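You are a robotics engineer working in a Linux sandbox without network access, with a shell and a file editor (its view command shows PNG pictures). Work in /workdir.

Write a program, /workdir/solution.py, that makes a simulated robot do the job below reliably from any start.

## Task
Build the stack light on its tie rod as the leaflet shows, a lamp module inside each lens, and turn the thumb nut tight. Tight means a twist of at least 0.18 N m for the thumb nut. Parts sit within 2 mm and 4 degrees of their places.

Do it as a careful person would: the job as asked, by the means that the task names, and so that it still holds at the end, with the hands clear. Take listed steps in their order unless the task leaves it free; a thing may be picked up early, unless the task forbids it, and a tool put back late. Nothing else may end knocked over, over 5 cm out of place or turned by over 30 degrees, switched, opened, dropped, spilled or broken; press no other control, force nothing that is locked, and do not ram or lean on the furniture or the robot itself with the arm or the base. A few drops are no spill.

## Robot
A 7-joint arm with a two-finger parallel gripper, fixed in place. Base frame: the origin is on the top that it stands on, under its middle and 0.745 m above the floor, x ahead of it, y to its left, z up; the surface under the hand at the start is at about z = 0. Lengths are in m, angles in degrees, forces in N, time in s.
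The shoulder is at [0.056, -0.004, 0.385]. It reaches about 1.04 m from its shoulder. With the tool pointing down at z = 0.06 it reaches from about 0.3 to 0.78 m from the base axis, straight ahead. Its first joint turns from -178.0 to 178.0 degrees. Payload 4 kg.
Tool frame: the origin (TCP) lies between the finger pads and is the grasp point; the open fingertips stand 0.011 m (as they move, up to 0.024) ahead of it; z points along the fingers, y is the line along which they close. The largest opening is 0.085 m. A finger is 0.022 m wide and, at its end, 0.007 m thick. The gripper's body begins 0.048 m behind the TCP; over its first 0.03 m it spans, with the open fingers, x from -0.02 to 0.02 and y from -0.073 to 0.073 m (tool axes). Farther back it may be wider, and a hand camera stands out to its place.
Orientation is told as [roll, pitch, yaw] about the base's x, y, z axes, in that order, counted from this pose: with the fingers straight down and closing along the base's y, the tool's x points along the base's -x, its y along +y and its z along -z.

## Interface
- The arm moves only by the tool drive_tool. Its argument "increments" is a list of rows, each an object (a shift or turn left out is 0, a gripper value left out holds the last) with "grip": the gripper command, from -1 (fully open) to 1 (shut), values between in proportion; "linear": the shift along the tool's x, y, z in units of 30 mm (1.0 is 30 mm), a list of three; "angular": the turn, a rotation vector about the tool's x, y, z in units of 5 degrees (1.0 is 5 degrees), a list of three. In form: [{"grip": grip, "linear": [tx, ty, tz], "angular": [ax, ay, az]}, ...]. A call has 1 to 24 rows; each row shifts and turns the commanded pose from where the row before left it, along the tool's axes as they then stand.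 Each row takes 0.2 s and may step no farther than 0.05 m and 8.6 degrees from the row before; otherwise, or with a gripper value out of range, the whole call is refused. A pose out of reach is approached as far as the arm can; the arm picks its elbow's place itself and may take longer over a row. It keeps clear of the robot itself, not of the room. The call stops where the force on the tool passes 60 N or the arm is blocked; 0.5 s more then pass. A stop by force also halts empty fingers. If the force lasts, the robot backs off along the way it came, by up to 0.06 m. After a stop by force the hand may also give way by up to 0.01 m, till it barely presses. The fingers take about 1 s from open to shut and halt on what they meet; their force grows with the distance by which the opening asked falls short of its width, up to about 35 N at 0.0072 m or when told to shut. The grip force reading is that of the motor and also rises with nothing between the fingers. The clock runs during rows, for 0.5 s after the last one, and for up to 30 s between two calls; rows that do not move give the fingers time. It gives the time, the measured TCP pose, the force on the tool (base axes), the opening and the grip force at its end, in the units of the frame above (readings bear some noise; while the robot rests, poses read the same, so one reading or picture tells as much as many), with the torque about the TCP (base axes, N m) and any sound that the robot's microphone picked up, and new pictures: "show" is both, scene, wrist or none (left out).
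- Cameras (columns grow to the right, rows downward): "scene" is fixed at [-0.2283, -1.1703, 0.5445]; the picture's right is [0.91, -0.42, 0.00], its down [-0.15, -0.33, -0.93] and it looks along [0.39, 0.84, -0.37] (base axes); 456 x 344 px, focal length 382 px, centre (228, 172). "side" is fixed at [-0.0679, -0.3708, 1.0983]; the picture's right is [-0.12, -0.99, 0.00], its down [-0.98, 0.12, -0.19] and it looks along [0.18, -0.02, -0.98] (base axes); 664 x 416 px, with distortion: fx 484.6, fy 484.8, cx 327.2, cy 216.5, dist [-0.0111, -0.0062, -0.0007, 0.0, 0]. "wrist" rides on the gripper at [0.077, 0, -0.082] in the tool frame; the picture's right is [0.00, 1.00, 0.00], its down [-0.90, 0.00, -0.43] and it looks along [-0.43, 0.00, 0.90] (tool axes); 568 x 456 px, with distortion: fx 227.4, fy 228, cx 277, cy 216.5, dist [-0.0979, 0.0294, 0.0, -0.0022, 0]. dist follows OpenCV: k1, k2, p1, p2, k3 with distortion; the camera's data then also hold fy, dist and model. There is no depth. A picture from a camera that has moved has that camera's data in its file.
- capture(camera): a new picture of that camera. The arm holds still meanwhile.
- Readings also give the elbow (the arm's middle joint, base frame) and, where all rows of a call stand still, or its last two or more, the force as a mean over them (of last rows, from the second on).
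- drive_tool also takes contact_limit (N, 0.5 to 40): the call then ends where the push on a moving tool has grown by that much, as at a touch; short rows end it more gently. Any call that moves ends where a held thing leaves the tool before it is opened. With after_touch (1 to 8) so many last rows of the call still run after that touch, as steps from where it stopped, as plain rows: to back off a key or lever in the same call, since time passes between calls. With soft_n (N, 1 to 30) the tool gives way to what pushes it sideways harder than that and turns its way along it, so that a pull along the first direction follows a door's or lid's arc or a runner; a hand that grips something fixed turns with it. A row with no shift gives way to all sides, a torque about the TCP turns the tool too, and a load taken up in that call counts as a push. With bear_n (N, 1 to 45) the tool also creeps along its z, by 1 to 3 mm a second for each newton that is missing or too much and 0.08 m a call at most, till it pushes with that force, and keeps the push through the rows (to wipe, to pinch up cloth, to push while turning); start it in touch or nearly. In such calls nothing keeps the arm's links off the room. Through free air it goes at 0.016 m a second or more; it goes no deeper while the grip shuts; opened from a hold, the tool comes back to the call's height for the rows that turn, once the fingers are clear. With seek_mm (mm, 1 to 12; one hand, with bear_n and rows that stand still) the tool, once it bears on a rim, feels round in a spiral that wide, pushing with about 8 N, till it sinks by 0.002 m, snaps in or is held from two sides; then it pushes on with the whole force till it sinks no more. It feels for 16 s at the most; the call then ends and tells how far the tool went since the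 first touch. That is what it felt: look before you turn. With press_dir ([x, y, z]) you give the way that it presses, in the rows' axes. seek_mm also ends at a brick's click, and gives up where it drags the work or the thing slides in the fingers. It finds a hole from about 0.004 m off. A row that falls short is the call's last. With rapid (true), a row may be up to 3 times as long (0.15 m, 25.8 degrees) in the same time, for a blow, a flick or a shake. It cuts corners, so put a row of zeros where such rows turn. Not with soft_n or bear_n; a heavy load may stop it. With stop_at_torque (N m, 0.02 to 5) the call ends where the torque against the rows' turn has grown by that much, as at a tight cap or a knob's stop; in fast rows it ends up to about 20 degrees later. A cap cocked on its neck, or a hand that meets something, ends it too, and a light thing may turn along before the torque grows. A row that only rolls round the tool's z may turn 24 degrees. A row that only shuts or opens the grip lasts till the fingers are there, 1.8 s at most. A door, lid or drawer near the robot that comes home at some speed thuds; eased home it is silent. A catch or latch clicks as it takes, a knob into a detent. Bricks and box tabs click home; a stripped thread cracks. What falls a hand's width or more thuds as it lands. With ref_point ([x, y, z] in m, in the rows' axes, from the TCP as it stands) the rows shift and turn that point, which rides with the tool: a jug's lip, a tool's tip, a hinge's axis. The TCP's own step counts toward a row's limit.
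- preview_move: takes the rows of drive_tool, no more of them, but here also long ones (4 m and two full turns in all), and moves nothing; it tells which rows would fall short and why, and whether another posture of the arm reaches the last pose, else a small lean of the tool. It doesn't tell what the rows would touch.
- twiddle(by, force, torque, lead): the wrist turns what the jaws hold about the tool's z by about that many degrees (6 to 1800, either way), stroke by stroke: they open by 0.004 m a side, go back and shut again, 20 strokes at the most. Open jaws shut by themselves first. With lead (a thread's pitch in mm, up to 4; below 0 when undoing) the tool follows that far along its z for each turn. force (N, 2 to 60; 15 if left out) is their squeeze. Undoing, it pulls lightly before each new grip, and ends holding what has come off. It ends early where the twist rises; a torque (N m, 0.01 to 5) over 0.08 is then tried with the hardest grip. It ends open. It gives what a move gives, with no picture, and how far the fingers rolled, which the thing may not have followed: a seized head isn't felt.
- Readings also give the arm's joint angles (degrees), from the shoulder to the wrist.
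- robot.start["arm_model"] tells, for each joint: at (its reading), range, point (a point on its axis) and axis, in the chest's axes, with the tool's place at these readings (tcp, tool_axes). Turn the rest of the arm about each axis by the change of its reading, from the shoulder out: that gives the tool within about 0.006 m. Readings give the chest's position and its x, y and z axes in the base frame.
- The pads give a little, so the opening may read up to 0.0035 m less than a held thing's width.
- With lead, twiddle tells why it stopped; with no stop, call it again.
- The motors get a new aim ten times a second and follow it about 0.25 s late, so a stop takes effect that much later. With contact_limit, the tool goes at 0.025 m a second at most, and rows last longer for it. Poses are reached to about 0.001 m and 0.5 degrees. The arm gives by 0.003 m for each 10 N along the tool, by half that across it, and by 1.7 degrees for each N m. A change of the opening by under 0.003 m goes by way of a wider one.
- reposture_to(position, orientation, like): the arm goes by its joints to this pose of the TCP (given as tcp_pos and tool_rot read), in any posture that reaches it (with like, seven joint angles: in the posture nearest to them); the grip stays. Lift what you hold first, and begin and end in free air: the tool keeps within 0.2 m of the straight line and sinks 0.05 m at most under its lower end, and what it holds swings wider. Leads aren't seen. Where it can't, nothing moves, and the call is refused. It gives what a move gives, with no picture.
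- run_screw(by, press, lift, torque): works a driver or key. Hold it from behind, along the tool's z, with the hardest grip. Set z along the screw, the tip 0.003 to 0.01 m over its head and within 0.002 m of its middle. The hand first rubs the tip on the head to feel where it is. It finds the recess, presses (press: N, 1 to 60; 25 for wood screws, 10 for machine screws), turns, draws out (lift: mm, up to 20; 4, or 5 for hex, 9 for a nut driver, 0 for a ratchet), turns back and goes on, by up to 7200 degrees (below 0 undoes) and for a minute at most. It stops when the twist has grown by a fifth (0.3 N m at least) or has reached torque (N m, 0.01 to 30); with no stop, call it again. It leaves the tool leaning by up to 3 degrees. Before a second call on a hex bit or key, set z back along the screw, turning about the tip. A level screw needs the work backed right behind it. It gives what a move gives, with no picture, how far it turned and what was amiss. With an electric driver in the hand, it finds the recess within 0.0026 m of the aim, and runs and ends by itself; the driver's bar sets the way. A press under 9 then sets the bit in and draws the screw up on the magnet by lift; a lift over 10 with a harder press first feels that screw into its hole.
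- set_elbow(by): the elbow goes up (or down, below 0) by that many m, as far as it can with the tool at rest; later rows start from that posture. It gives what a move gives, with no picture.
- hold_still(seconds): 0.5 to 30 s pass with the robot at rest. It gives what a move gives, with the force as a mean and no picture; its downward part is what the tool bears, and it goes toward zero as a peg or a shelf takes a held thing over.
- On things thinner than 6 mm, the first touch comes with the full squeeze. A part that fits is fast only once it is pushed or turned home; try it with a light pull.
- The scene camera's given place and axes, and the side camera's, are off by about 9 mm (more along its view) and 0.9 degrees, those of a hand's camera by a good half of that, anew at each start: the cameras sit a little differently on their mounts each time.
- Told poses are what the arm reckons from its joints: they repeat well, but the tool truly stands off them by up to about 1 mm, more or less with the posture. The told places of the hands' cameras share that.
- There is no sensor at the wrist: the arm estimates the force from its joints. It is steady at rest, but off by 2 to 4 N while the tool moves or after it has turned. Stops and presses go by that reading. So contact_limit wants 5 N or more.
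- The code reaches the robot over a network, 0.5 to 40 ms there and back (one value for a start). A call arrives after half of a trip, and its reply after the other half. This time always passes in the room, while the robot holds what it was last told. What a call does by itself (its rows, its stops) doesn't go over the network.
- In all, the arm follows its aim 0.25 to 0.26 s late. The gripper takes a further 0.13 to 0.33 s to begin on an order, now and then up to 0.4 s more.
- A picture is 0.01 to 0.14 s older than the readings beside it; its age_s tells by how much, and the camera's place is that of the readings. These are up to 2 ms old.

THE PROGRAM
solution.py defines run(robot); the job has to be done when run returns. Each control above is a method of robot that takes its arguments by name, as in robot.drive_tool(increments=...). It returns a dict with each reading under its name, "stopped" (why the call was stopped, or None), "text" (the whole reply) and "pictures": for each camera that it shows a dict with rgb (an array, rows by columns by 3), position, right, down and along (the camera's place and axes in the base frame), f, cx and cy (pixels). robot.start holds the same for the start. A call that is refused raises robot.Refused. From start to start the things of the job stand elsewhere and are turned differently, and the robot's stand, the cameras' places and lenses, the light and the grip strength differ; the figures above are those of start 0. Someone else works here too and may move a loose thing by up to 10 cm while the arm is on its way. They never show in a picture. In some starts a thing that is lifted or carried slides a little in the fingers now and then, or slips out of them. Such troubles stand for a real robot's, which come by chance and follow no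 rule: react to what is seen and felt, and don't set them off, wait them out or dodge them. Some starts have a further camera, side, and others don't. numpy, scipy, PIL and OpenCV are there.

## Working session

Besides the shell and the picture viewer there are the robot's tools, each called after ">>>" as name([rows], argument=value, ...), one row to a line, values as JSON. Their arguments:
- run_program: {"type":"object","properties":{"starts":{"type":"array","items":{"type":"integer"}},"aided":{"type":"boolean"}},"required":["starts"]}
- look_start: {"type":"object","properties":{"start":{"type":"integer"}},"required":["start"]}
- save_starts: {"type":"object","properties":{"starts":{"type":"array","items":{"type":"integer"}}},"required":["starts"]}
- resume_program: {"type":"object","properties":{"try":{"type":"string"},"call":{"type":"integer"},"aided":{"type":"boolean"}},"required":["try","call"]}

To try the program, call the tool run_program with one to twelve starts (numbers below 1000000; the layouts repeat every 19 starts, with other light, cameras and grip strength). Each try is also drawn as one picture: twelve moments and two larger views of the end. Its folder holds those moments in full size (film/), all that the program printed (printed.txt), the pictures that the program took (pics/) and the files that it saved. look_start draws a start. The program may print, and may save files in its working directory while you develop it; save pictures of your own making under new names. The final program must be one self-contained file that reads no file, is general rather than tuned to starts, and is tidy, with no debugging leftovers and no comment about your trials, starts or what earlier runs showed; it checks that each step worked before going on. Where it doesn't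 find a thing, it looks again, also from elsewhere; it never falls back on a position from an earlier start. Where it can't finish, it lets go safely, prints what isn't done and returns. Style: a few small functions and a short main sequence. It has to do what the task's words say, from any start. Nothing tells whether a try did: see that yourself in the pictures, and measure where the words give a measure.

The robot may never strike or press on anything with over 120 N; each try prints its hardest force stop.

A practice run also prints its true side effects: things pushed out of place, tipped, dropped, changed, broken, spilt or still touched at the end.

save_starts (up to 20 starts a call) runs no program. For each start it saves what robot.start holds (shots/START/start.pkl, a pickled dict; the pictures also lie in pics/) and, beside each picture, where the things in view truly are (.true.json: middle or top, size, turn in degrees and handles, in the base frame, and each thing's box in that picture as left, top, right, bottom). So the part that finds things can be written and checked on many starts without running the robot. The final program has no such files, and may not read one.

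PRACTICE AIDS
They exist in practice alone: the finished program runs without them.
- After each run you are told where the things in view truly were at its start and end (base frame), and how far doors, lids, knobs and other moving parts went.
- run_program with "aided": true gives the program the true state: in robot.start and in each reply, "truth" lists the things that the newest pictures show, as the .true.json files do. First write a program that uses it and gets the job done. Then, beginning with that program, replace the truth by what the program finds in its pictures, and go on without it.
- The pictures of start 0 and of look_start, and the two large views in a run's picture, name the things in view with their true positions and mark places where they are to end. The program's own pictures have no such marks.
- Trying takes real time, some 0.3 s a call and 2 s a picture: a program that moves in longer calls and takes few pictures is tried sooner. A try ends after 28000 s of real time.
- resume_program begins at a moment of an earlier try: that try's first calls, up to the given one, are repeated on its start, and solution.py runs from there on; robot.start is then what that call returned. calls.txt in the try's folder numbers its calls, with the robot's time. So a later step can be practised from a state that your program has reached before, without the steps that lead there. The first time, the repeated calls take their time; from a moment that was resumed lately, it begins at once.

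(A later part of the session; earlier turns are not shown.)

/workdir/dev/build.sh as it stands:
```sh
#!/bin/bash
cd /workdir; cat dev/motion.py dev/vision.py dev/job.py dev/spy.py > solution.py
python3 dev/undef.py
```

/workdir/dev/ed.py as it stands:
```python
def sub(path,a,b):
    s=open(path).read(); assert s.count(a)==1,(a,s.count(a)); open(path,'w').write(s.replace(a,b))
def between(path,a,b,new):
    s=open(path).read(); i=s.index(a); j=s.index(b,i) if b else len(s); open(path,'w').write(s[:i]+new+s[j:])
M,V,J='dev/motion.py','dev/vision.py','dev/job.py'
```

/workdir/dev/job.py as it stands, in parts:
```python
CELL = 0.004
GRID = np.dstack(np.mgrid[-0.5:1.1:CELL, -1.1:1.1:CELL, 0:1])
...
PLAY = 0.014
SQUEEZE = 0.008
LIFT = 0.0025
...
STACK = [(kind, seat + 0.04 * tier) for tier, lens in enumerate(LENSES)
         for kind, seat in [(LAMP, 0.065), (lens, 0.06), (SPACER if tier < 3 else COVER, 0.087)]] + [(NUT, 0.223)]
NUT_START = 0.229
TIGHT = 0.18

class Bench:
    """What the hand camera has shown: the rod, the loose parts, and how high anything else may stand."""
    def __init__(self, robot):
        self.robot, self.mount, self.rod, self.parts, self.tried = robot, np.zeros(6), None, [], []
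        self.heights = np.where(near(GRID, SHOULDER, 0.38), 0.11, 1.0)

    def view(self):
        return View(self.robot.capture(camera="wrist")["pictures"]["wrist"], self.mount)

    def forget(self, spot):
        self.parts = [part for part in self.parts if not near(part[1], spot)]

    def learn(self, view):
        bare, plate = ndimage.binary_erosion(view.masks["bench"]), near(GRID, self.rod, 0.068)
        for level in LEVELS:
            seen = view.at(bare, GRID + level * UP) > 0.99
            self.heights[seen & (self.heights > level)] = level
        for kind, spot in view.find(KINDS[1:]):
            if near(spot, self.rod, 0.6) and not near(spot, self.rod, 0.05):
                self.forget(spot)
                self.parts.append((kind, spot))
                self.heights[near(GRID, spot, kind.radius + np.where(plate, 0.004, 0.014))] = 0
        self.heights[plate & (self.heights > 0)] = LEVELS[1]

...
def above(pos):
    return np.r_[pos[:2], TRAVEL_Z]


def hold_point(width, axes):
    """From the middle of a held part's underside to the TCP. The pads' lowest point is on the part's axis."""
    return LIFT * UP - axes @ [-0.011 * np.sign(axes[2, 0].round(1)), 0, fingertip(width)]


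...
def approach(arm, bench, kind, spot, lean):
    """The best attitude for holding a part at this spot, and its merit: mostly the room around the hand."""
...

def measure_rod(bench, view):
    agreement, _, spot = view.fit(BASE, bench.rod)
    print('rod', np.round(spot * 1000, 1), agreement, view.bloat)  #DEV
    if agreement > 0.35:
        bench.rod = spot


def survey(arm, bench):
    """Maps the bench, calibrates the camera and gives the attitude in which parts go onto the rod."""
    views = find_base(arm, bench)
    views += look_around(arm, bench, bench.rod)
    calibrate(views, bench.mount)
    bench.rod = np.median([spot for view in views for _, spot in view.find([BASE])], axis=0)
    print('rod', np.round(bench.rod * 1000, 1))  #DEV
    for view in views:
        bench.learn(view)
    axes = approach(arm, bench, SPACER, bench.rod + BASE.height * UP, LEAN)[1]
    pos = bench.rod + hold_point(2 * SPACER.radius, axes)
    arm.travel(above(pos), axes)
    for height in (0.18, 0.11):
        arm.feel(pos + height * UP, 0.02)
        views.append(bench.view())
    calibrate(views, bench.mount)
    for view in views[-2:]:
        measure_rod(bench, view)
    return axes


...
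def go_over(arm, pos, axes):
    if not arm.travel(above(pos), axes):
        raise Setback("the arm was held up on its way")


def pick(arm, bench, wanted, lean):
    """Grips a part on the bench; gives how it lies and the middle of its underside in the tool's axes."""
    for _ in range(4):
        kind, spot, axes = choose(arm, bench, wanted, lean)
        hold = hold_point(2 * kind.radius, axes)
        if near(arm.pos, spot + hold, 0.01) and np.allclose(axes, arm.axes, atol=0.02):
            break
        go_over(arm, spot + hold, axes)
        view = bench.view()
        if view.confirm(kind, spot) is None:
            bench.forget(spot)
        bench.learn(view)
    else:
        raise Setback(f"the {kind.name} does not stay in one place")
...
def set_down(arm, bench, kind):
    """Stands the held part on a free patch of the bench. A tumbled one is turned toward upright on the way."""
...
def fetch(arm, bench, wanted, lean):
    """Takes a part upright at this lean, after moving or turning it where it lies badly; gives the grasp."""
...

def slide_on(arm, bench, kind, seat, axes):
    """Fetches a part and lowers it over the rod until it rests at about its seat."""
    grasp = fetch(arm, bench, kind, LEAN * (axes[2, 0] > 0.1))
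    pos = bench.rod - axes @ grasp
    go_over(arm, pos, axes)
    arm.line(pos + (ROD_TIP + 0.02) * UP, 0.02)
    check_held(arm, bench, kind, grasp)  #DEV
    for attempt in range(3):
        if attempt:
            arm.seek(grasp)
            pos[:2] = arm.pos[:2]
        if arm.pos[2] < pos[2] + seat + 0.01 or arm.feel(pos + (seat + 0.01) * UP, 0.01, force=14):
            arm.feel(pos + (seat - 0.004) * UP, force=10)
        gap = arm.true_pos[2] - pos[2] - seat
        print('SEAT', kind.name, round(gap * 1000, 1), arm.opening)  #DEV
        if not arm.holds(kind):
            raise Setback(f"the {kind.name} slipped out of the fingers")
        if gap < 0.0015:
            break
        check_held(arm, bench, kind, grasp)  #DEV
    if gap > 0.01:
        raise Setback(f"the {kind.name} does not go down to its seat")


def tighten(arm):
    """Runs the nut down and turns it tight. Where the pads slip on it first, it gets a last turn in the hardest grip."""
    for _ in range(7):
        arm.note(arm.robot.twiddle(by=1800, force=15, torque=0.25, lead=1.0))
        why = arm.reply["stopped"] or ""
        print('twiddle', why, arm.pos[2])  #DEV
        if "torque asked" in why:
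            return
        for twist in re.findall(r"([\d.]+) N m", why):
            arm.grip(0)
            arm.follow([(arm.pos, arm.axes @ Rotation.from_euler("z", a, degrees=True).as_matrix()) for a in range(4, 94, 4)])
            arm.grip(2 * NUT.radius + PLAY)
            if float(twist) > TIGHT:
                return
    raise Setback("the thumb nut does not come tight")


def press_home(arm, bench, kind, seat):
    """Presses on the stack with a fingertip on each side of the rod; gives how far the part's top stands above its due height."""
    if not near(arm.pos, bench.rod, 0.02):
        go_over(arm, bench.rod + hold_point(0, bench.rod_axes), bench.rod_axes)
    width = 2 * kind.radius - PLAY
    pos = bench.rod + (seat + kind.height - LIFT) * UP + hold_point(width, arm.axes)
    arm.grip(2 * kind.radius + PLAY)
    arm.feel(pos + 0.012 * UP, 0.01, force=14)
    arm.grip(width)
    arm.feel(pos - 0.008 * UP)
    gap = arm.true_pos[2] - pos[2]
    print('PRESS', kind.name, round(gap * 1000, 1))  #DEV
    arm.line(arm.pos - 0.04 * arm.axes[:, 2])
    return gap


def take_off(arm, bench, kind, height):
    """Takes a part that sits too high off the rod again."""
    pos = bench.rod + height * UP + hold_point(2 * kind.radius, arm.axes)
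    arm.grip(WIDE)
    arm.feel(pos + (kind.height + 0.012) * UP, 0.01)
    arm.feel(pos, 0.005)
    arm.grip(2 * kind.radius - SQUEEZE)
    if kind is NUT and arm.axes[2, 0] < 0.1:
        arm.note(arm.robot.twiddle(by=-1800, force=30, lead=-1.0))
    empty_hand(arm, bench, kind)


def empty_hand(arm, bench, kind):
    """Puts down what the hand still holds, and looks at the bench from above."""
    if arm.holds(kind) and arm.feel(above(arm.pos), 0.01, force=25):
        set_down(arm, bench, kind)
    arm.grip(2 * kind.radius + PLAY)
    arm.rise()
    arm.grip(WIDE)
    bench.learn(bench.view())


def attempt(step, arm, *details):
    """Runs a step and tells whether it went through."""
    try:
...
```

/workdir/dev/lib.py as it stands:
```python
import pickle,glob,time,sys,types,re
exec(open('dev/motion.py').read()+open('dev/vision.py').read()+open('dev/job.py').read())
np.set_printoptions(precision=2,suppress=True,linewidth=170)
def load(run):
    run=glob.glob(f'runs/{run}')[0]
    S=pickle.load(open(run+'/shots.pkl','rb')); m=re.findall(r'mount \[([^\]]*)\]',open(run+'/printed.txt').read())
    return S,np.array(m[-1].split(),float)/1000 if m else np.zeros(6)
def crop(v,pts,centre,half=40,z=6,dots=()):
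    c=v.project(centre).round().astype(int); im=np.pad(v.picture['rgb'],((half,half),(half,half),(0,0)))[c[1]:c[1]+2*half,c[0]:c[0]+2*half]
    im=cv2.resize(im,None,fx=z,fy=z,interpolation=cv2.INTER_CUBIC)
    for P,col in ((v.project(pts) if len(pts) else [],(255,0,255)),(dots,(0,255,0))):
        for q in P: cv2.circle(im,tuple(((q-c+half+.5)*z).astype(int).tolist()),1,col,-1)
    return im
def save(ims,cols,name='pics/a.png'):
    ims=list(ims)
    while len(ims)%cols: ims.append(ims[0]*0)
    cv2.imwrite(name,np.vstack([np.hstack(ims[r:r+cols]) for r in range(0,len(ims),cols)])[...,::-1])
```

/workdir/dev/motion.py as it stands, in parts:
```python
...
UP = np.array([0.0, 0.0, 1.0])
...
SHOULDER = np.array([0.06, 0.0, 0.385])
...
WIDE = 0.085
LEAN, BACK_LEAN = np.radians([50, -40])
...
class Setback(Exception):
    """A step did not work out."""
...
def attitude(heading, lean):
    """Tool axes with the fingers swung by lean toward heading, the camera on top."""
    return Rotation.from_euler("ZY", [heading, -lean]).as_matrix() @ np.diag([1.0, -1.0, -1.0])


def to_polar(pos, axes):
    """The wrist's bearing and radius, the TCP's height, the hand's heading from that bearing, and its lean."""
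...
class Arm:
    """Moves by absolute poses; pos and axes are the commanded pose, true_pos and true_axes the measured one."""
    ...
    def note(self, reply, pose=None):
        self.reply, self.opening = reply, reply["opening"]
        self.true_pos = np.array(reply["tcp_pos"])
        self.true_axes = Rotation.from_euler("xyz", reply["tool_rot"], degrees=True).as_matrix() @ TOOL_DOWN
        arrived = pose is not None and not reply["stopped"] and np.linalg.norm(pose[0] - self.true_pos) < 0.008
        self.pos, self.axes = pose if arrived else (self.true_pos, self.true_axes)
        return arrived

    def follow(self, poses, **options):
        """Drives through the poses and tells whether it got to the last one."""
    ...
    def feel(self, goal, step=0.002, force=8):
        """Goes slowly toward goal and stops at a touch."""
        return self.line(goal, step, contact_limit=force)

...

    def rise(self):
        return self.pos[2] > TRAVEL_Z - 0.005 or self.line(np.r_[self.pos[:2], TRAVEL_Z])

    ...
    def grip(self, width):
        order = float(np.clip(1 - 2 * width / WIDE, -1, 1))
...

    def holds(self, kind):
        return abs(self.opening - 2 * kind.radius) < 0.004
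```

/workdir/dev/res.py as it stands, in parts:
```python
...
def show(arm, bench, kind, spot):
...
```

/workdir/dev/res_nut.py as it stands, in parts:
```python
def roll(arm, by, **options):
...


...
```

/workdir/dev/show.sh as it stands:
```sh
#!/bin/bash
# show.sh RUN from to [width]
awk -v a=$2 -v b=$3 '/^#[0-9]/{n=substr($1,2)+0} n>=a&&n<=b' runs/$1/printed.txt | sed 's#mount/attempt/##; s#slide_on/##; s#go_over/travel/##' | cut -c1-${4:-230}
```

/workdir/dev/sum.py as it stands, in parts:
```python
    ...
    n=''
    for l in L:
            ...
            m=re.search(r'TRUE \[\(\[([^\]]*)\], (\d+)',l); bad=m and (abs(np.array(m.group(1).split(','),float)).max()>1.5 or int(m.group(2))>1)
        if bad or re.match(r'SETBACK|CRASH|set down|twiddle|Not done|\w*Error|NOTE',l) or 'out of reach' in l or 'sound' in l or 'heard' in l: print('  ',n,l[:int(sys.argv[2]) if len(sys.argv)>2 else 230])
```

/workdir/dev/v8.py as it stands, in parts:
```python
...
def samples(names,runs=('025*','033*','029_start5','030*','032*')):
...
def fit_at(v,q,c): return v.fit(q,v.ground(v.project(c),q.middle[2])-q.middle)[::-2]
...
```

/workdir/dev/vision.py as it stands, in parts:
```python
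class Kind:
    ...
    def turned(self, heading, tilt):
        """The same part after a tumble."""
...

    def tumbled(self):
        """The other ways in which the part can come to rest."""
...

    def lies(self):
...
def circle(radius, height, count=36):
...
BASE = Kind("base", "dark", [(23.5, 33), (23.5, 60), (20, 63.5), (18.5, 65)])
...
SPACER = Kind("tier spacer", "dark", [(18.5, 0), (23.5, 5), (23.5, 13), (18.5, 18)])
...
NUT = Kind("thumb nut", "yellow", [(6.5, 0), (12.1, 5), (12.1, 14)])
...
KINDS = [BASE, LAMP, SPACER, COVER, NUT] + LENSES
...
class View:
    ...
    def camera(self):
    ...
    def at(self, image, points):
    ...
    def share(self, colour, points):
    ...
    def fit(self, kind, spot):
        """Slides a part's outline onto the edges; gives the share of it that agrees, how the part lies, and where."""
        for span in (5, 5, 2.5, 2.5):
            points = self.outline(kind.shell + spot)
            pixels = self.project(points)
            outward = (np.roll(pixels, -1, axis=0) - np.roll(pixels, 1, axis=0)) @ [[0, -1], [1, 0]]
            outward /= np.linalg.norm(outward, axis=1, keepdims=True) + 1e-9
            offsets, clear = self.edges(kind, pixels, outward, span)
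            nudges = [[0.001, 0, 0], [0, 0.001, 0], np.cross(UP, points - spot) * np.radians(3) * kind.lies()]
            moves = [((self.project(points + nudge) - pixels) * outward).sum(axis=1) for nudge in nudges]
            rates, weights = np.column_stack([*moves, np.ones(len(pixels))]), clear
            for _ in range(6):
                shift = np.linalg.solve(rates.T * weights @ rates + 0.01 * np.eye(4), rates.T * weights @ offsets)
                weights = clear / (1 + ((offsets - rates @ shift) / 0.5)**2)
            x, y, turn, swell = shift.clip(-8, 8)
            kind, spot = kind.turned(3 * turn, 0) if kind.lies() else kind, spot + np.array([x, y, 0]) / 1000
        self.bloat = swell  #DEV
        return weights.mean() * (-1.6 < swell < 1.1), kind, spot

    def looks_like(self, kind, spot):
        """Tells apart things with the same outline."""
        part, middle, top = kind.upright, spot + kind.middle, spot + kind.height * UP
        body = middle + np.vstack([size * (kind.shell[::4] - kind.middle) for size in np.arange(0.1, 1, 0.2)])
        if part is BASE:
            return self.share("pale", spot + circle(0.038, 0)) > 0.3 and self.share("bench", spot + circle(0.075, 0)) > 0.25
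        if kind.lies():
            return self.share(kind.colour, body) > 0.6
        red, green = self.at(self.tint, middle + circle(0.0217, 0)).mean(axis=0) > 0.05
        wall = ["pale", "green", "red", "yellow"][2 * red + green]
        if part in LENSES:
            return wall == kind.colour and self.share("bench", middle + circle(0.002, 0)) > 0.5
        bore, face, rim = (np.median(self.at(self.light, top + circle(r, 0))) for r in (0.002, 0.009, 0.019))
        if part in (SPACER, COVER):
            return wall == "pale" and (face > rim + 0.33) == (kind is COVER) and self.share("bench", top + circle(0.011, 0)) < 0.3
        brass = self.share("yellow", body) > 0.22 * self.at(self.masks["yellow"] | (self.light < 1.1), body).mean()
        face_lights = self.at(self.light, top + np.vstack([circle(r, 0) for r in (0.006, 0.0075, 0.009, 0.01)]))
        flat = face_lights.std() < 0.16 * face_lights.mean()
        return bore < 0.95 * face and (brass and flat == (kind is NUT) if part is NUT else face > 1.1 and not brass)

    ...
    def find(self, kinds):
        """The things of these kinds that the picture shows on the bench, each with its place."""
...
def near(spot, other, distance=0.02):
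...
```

View /workdir/pics/a.png

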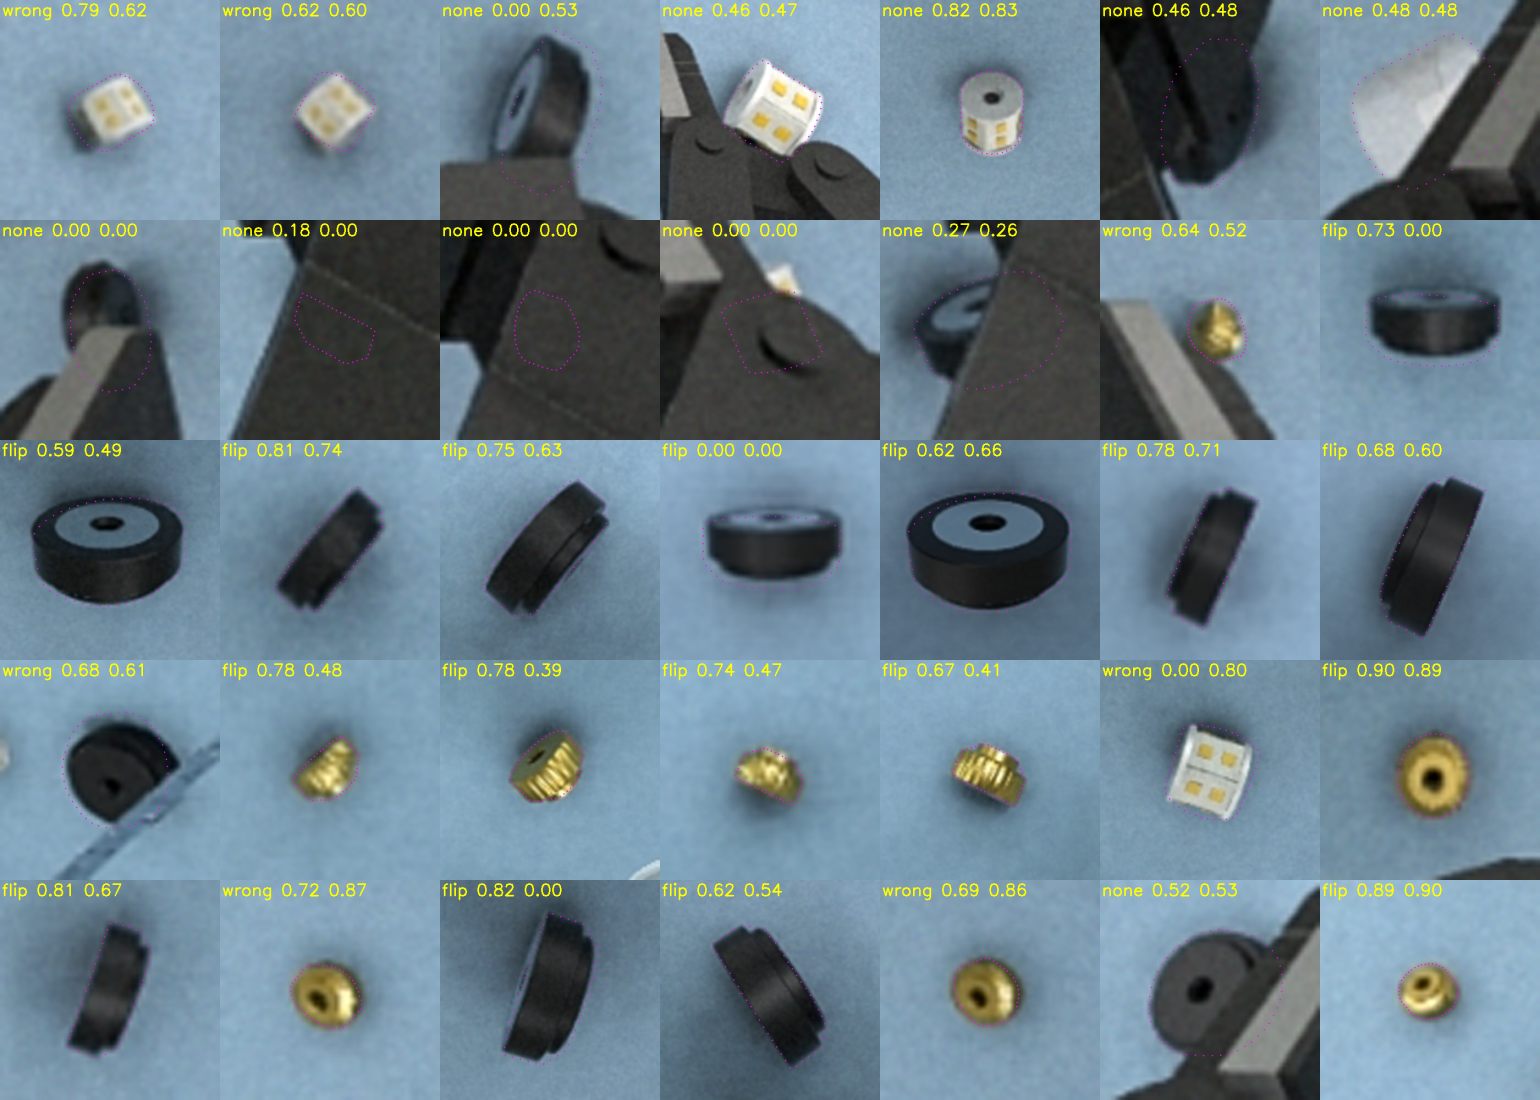

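```bash
cd /workdir && cat > dev/v10.py <<'E'
__name__='x'; exec(open('dev/v8.py').read())
D=collections.defaultdict(list); INV=NUT.turned(0,180)
for run,i,v,t,k,q,c in samples('nut'):
    if t['tilt']==90 or fit_at(v,q,c)[1]<.6: continue
    for as_ in (NUT,INV):
        s,a=fit_at(v,as_,c)
        L=np.array([v.at(v.light,s+.014*UP+circle(r/1000,0)) for r in (2,5,6,7,8,9,10)])
        f=lambda x:x.std()/x.mean()
        D[(t['tilt'],'as up' if as_ is NUT else 'as inv',bool(v.camera()[0][2]>.3))].append([f(L[2:]),f(L[2:5]),f(L[3:6]),f(L[3:5]),np.median(L[0])/np.median(L[5]),a])
for k in sorted(D): print(k,len(D[k]),'\n',np.percentile(np.array(D[k],float),[0,3,50,97,100],axis=0).round(3)*100)
E
python3 dev/v10.py
```

```text
(0, 'as inv', False) 55 
 [[  3.1   3.    3.1   3.1  30.2  59.8]
 [  3.2   3.2   3.3   3.3  33.   60.7]
 [ 15.9  17.8  11.1  11.4  88.1  82.8]
 [ 25.9  27.   23.3  24.2 106.9  94. ]
 [ 28.1  29.4  27.   28.3 112.5  96.2]]
(0, 'as inv', True) 299 
 [[  2.6   2.2   1.1   1.1  26.6  47.8]
 [  3.4   3.5   1.9   2.   38.5  64.3]
 [ 11.3  11.8   8.6   8.6  77.6  88.6]
 [ 22.1  23.3  21.1  21.6 108.2  96.7]
 [ 48.   46.5  47.7  46.9 121.   98.5]]
(0, 'as up', False) 55 
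 [[ 1.   1.   0.7  0.7 20.  60.6]
 [ 1.3  1.3  1.1  1.1 20.9 61.6]
 [ 3.1  3.   3.1  3.  30.2 82.4]
 [ 9.4  8.3  9.3  8.8 49.3 93.8]
 [12.2 10.8 12.2 11.5 57.2 96.5]]
(0, 'as up', True) 299 
 [[  1.3   1.4   0.5   0.5  24.1  60.3]
 [  2.    2.    0.8   0.8  32.8  65.9]
 [  4.2   3.8   2.8   2.7  51.3  88.9]
 [ 13.8  11.9  13.1  10.6  81.3  96.8]
 [ 45.5  44.5  46.1  45.6 110.6  98.9]]
(180, 'as inv', False) 5 
 [[17.   4.6 11.1  5.2 32.7 61.7]
 [18.2  5.7 12.8  6.4 33.4 62.3]
 [30.1 14.6 26.6 16.3 44.6 87.7]
 [30.6 20.7 29.4 24.5 55.2 92.7]
 [30.6 21.2 29.8 25.2 55.5 92.8]]
(180, 'as inv', True) 28 
 [[ 9.1  6.3  7.8  5.5 34.6 68.7]
 [11.6  6.4  8.3  6.  39.6 75. ]
 [19.  10.4 16.1 10.8 59.  86.7]
 [24.2 23.6 24.2 23.2 80.2 95.1]
 [25.8 24.8 25.  24.4 84.1 97.4]]
(180, 'as up', False) 5 
 [[25.9 13.3 24.  14.3 28.7 68. ]
 [26.2 13.6 24.  14.6 29.2 68.5]
 [29.3 18.4 24.8 21.2 36.8 88.2]
 [30.9 23.1 32.3 27.3 52.4 92.9]
 [31.  23.6 32.8 28.  52.5 93.2]]
(180, 'as up', True) 28 
 [[15.   7.8 11.9  8.2 34.6 68.5]
 [15.2  7.9 12.5  8.2 36.2 75.5]
 [21.  13.5 18.9 14.6 49.7 86.5]
 [24.4 18.2 23.1 19.8 69.8 95.1]
 [24.9 19.  23.8 20.1 73.1 96.9]]
```

```bash
cd /workdir && python3 - <<'E'
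exec(open('dev/ed.py').read())
sub(V,"return self.share(kind.colour, body) > 0.6","return self.share(kind.colour, body) > 0.35")
sub(V,"        part, middle, top = kind.upright, spot + kind.middle, spot + kind.height * UP\n","        part, middle = kind.upright, spot + kind.middle\n")
sub(V,"        bore, face, rim = (","        top = (self.fit(NUT, spot)[2] if part is NUT else spot) + kind.height * UP\n        bore, face, rim = (")
sub(V,"0.16 * face_lights","0.15 * face_lights")
sub(M,'''    def rise(self):''','''    def roll(self, swing, height, steps=13, **options):
        """Turns the upright hand on the spot until it heads that many degrees from the arm's bearing."""
        bearing, _, _, begin, _ = to_polar(self.pos, self.axes)
        headings = bearing + np.linspace(begin, np.radians(swing), steps)
        self.follow([(np.r_[self.pos[:2], height], attitude(heading, 0)) for heading in headings], **options)

    def rise(self):''')
sub(J,"+ [(NUT, 0.223)]\nNUT_START = 0.229\n","+ [(NUT, 0.229)]\nNUT_DOWN = 0.223\n")
sub(J,'''        self.robot, self.mount, self.rod, self.parts, self.tried = robot, np.zeros(6), None, [], []
''','''        self.robot, self.mount, self.rod, self.rod_axes = robot, np.zeros(6), None, None
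        self.todo, self.parts, self.tried, self.fallen = list(STACK), [], [], set()
''')
sub(J,'''        for kind, spot in view.find(KINDS[1:]):
            if near(spot, self.rod, 0.6) and not near(spot, self.rod, 0.05):
''','''        loose = {kind for kind, _ in self.todo}
        for kind, spot in view.find(sum((kind.tumbled() for kind in loose & self.fallen), list(loose))):
            was_bare = not self.heights[near(GRID, spot, CELL)].any()
            if near(spot, self.rod, 0.6) and not near(spot, self.rod, 0.05) and (was_bare or not kind.lies()):
''')
sub(J,'''    """Maps the bench, calibrates the camera and gives the attitude in which parts go onto the rod."""''','''    """Maps the bench, calibrates the camera and settles the attitude in which parts go onto the rod."""''')
sub(J,"    axes = approach(arm, bench, SPACER, bench.rod + BASE.height * UP, LEAN)[1]","    axes = bench.rod_axes = approach(arm, bench, SPACER, bench.rod + BASE.height * UP, LEAN)[1]")
sub(J,'''        measure_rod(bench, view)
    return axes
''','''        measure_rod(bench, view)
''')
sub(J,'''    for _ in range(4):
        kind, spot, axes = choose''','''    for _ in range(6):
        kind, spot, axes = choose''')
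sub(J,'''def slide_on(arm, bench, kind, seat, axes):
    """Fetches a part and lowers it over the rod until it rests at about its seat."""
    grasp = fetch(arm, bench, kind, LEAN * (axes[2, 0] > 0.1))
''','''def slide_on(arm, bench, kind, seat):
    """Fetches a part and lowers it over the rod until it rests at about its seat. The nut is started on its thread."""
    grasp, axes = fetch(arm, bench, kind, 0 if kind is NUT else LEAN), bench.axes_for(kind)
''')
sub(J,'''        raise Setback(f"the {kind.name} does not go down to its seat")
''','''        raise Setback(f"the {kind.name} does not go down to its seat")
    if kind is NUT:
        arm.roll(-150, arm.pos[2], bear_n=8)
''')
sub(J,"    for attempt in range(3):\n        if attempt:","    for again in range(3):\n        if again:")
sub(J,'''    def forget(self, spot):''','''    def axes_for(self, kind):
        """The hand's attitude at the rod: upright for the nut, else leaning so that the rod passes the palm."""
        return attitude(np.arctan2(*(self.rod - SHOULDER)[1::-1]), 0) if kind is NUT else self.rod_axes

    def forget(self, spot):''')
between(J,"def tighten(arm):",None,'''def press_home(arm, bench, kind, seat):
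    """Presses on the stack with a fingertip on each side of the rod; gives how far the part's top stands too high."""
    axes, width = bench.axes_for(kind), 2 * kind.radius - PLAY
    pos = bench.rod + (seat + kind.height - LIFT) * UP + hold_point(width, axes)
    arm.grip(2 * kind.radius + PLAY)
    if not arm.stands_over(pos, axes):
        go_over(arm, pos, axes)
    arm.feel(pos + 0.012 * UP, 0.01, force=14)
    arm.grip(width)
    arm.feel(pos - 0.01 * UP)
    gap = arm.true_pos[2] - pos[2]
    print('PRESS', kind.name, round(gap * 1000, 1))  #DEV
    arm.feel(arm.pos - 0.04 * axes[:, 2], 0.01, force=14)
    return gap


def wind_back(arm):
    """Goes round the nut with open fingers for a new stroke."""
    arm.grip(2 * NUT.radius + PLAY)
    arm.roll(90, NUT_DOWN + hold_point(2 * NUT.radius, arm.axes)[2])


def tighten(arm, bench):
    """Runs the nut down and tells whether it came tight. Where the pads slip first, it gets a turn in the hardest grip."""
    arm.grip(2 * NUT.radius + PLAY)
    arm.feel(bench.rod + NUT_DOWN * UP + hold_point(2 * NUT.radius, arm.axes), 0.005)
    for _ in range(18):
        wind_back(arm)
        arm.note(arm.robot.twiddle(by=180, force=15, torque=TIGHT + 0.07, lead=1.0))
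        why = arm.reply["stopped"] or ""
        if why: print('twiddle', _, why, arm.pos[2])  #DEV
        tight = "torque asked" in why
        for twist in re.findall(r"([\\d.]+) N m", why):
            tight = float(twist) > TIGHT
            wind_back(arm)
            arm.grip(0)
            arm.roll(0, arm.pos[2], steps=24)
        if tight or "nothing" in why:
            break
    return tight and press_home(arm, bench, NUT, NUT_DOWN) < 0.002


def take_off(arm, bench, kind, height):
    """Takes a part that sits badly off the rod again."""
    pos = bench.rod + height * UP + hold_point(2 * kind.radius, arm.axes)
    arm.grip(WIDE)
    arm.feel(pos + (kind.height + 0.012) * UP, 0.01)
    arm.feel(pos, 0.005)
    arm.grip(2 * kind.radius - SQUEEZE)
    attempt(3, empty_hand, arm, bench, kind)


def empty_hand(arm, bench, kind):
    """Puts down what the hand still holds, and looks from above for what has fallen."""
    bench.fallen.add(kind)
    if arm.holds(kind) and arm.feel(above(arm.pos), 0.01, force=25):
        set_down(arm, bench, kind)
    arm.grip(2 * kind.radius + PLAY)
    arm.rise()
    arm.grip(WIDE)
    bench.learn(bench.view())


def attempt(tries, step, arm, *details):
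    """Runs a step until it goes through, and tells whether it did."""
    for _ in range(tries):
        try:
            step(arm, *details)
            return True
        except (Setback, arm.robot.Refused) as setback:
            print("Setback:", setback)
    return False


def assemble(arm, bench, kind, seat):
    """Puts a part on the rod and makes sure by touch that it is in its place."""
    if not attempt(1, slide_on, arm, bench, kind, seat):
        attempt(3, empty_hand, arm, bench, kind)
    gap = press_home(arm, bench, kind, seat)
    if not -0.004 < gap < 0.002 or (kind is NUT and not tighten(arm, bench)):
        if gap > -0.008:
            take_off(arm, bench, kind, seat + gap)
        raise Setback(f"the {kind.name} is not in its place")


def run(robot):
    arm, bench = Arm(robot), Bench(robot)
    if attempt(2, survey, arm, bench):
        while bench.todo and attempt(8, assemble, arm, bench, *bench.todo[0]):
            bench.todo.pop(0)
    attempt(2, Arm.rise, arm)
    if bench.todo:
        print("Not done: still to be fitted are", ", ".join(kind.name for kind, _ in bench.todo))
''')
sub(J,"        if near(arm.pos, spot + hold, 0.01) and np.allclose(axes, arm.axes, atol=0.02):","        if arm.stands_over(spot + hold, axes):")
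sub(M,'''    def holds(self, kind):''','''    def stands_over(self, pos, axes):
        return np.linalg.norm((pos - self.pos)[:2]) < 0.01 and np.allclose(axes, self.axes, atol=0.02)

    def holds(self, kind):''')
s=open('dev/sum.py').read().replace("SETBACK|","Setback|DROP|"); open('dev/sum.py','w').write(s)
s=open('dev/show.sh').read().replace("s#mount/attempt/##;","s#mount/attempt/##; s#attempt/assemble/##; s#attempt/##;"); open('dev/show.sh','w').write(s)
E
dev/build.sh
```

```text
unused set()
```

```bash
cd /workdir && cat > dev/drop.py <<'E'


class Dropper:
    """dev only: lets each carried part fall once"""
    def __init__(s, robot):
        s.r, s.start, s.Refused, s.done, s.left, s.order = robot, robot.start, robot.Refused, set(), None, -1
        s.rng = np.random.default_rng(int(robot.start['pictures']['wrist']['rgb'].sum()))
    def __getattr__(s, name):
        return getattr(s.r, name)
    def drive_tool(s, increments, **kw):
        import sys
        f, frames = sys._getframe(1), {}
        while f: frames[f.f_code.co_name] = f; f = f.f_back
        if 'grip' in increments[0]:
            s.order, s.left = increments[0]['grip'], None
            if 'pick' in frames: s.left = int(s.rng.integers(2, 24))
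        elif s.left is not None and not kw and 'pick' not in frames and 'slide_on' in frames:
            item = len(frames['slide_on'].f_locals['bench'].todo)
            if item not in s.done and s.left < len(increments):
                s.done.add(item)
                if s.rng.random() < DROP_SHARE:
                    rows = increments[:s.left + 3]; rows[s.left] = dict(rows[s.left], grip=s.order - 0.26)
                    s.r.drive_tool(increments=rows); s.r.hold_still(seconds=1.0)
                    r = s.r.drive_tool(increments=[{'grip': s.order}]); r['stopped'] = 'the held thing left the tool'
                    print('DROP', frames['slide_on'].f_locals['kind'].name, s.left, r['tcp_pos']); s.left = None
                    return r
            s.left = max(0, s.left - len(increments))
        return s.r.drive_tool(increments=increments, **kw)
DROP_SHARE = 0.7
_run2 = run
def run(robot):
    _run2(Dropper(robot))
E
cat dev/motion.py dev/vision.py dev/job.py dev/spy.py dev/drop.py > solution.py
```

```text
(no output)
```

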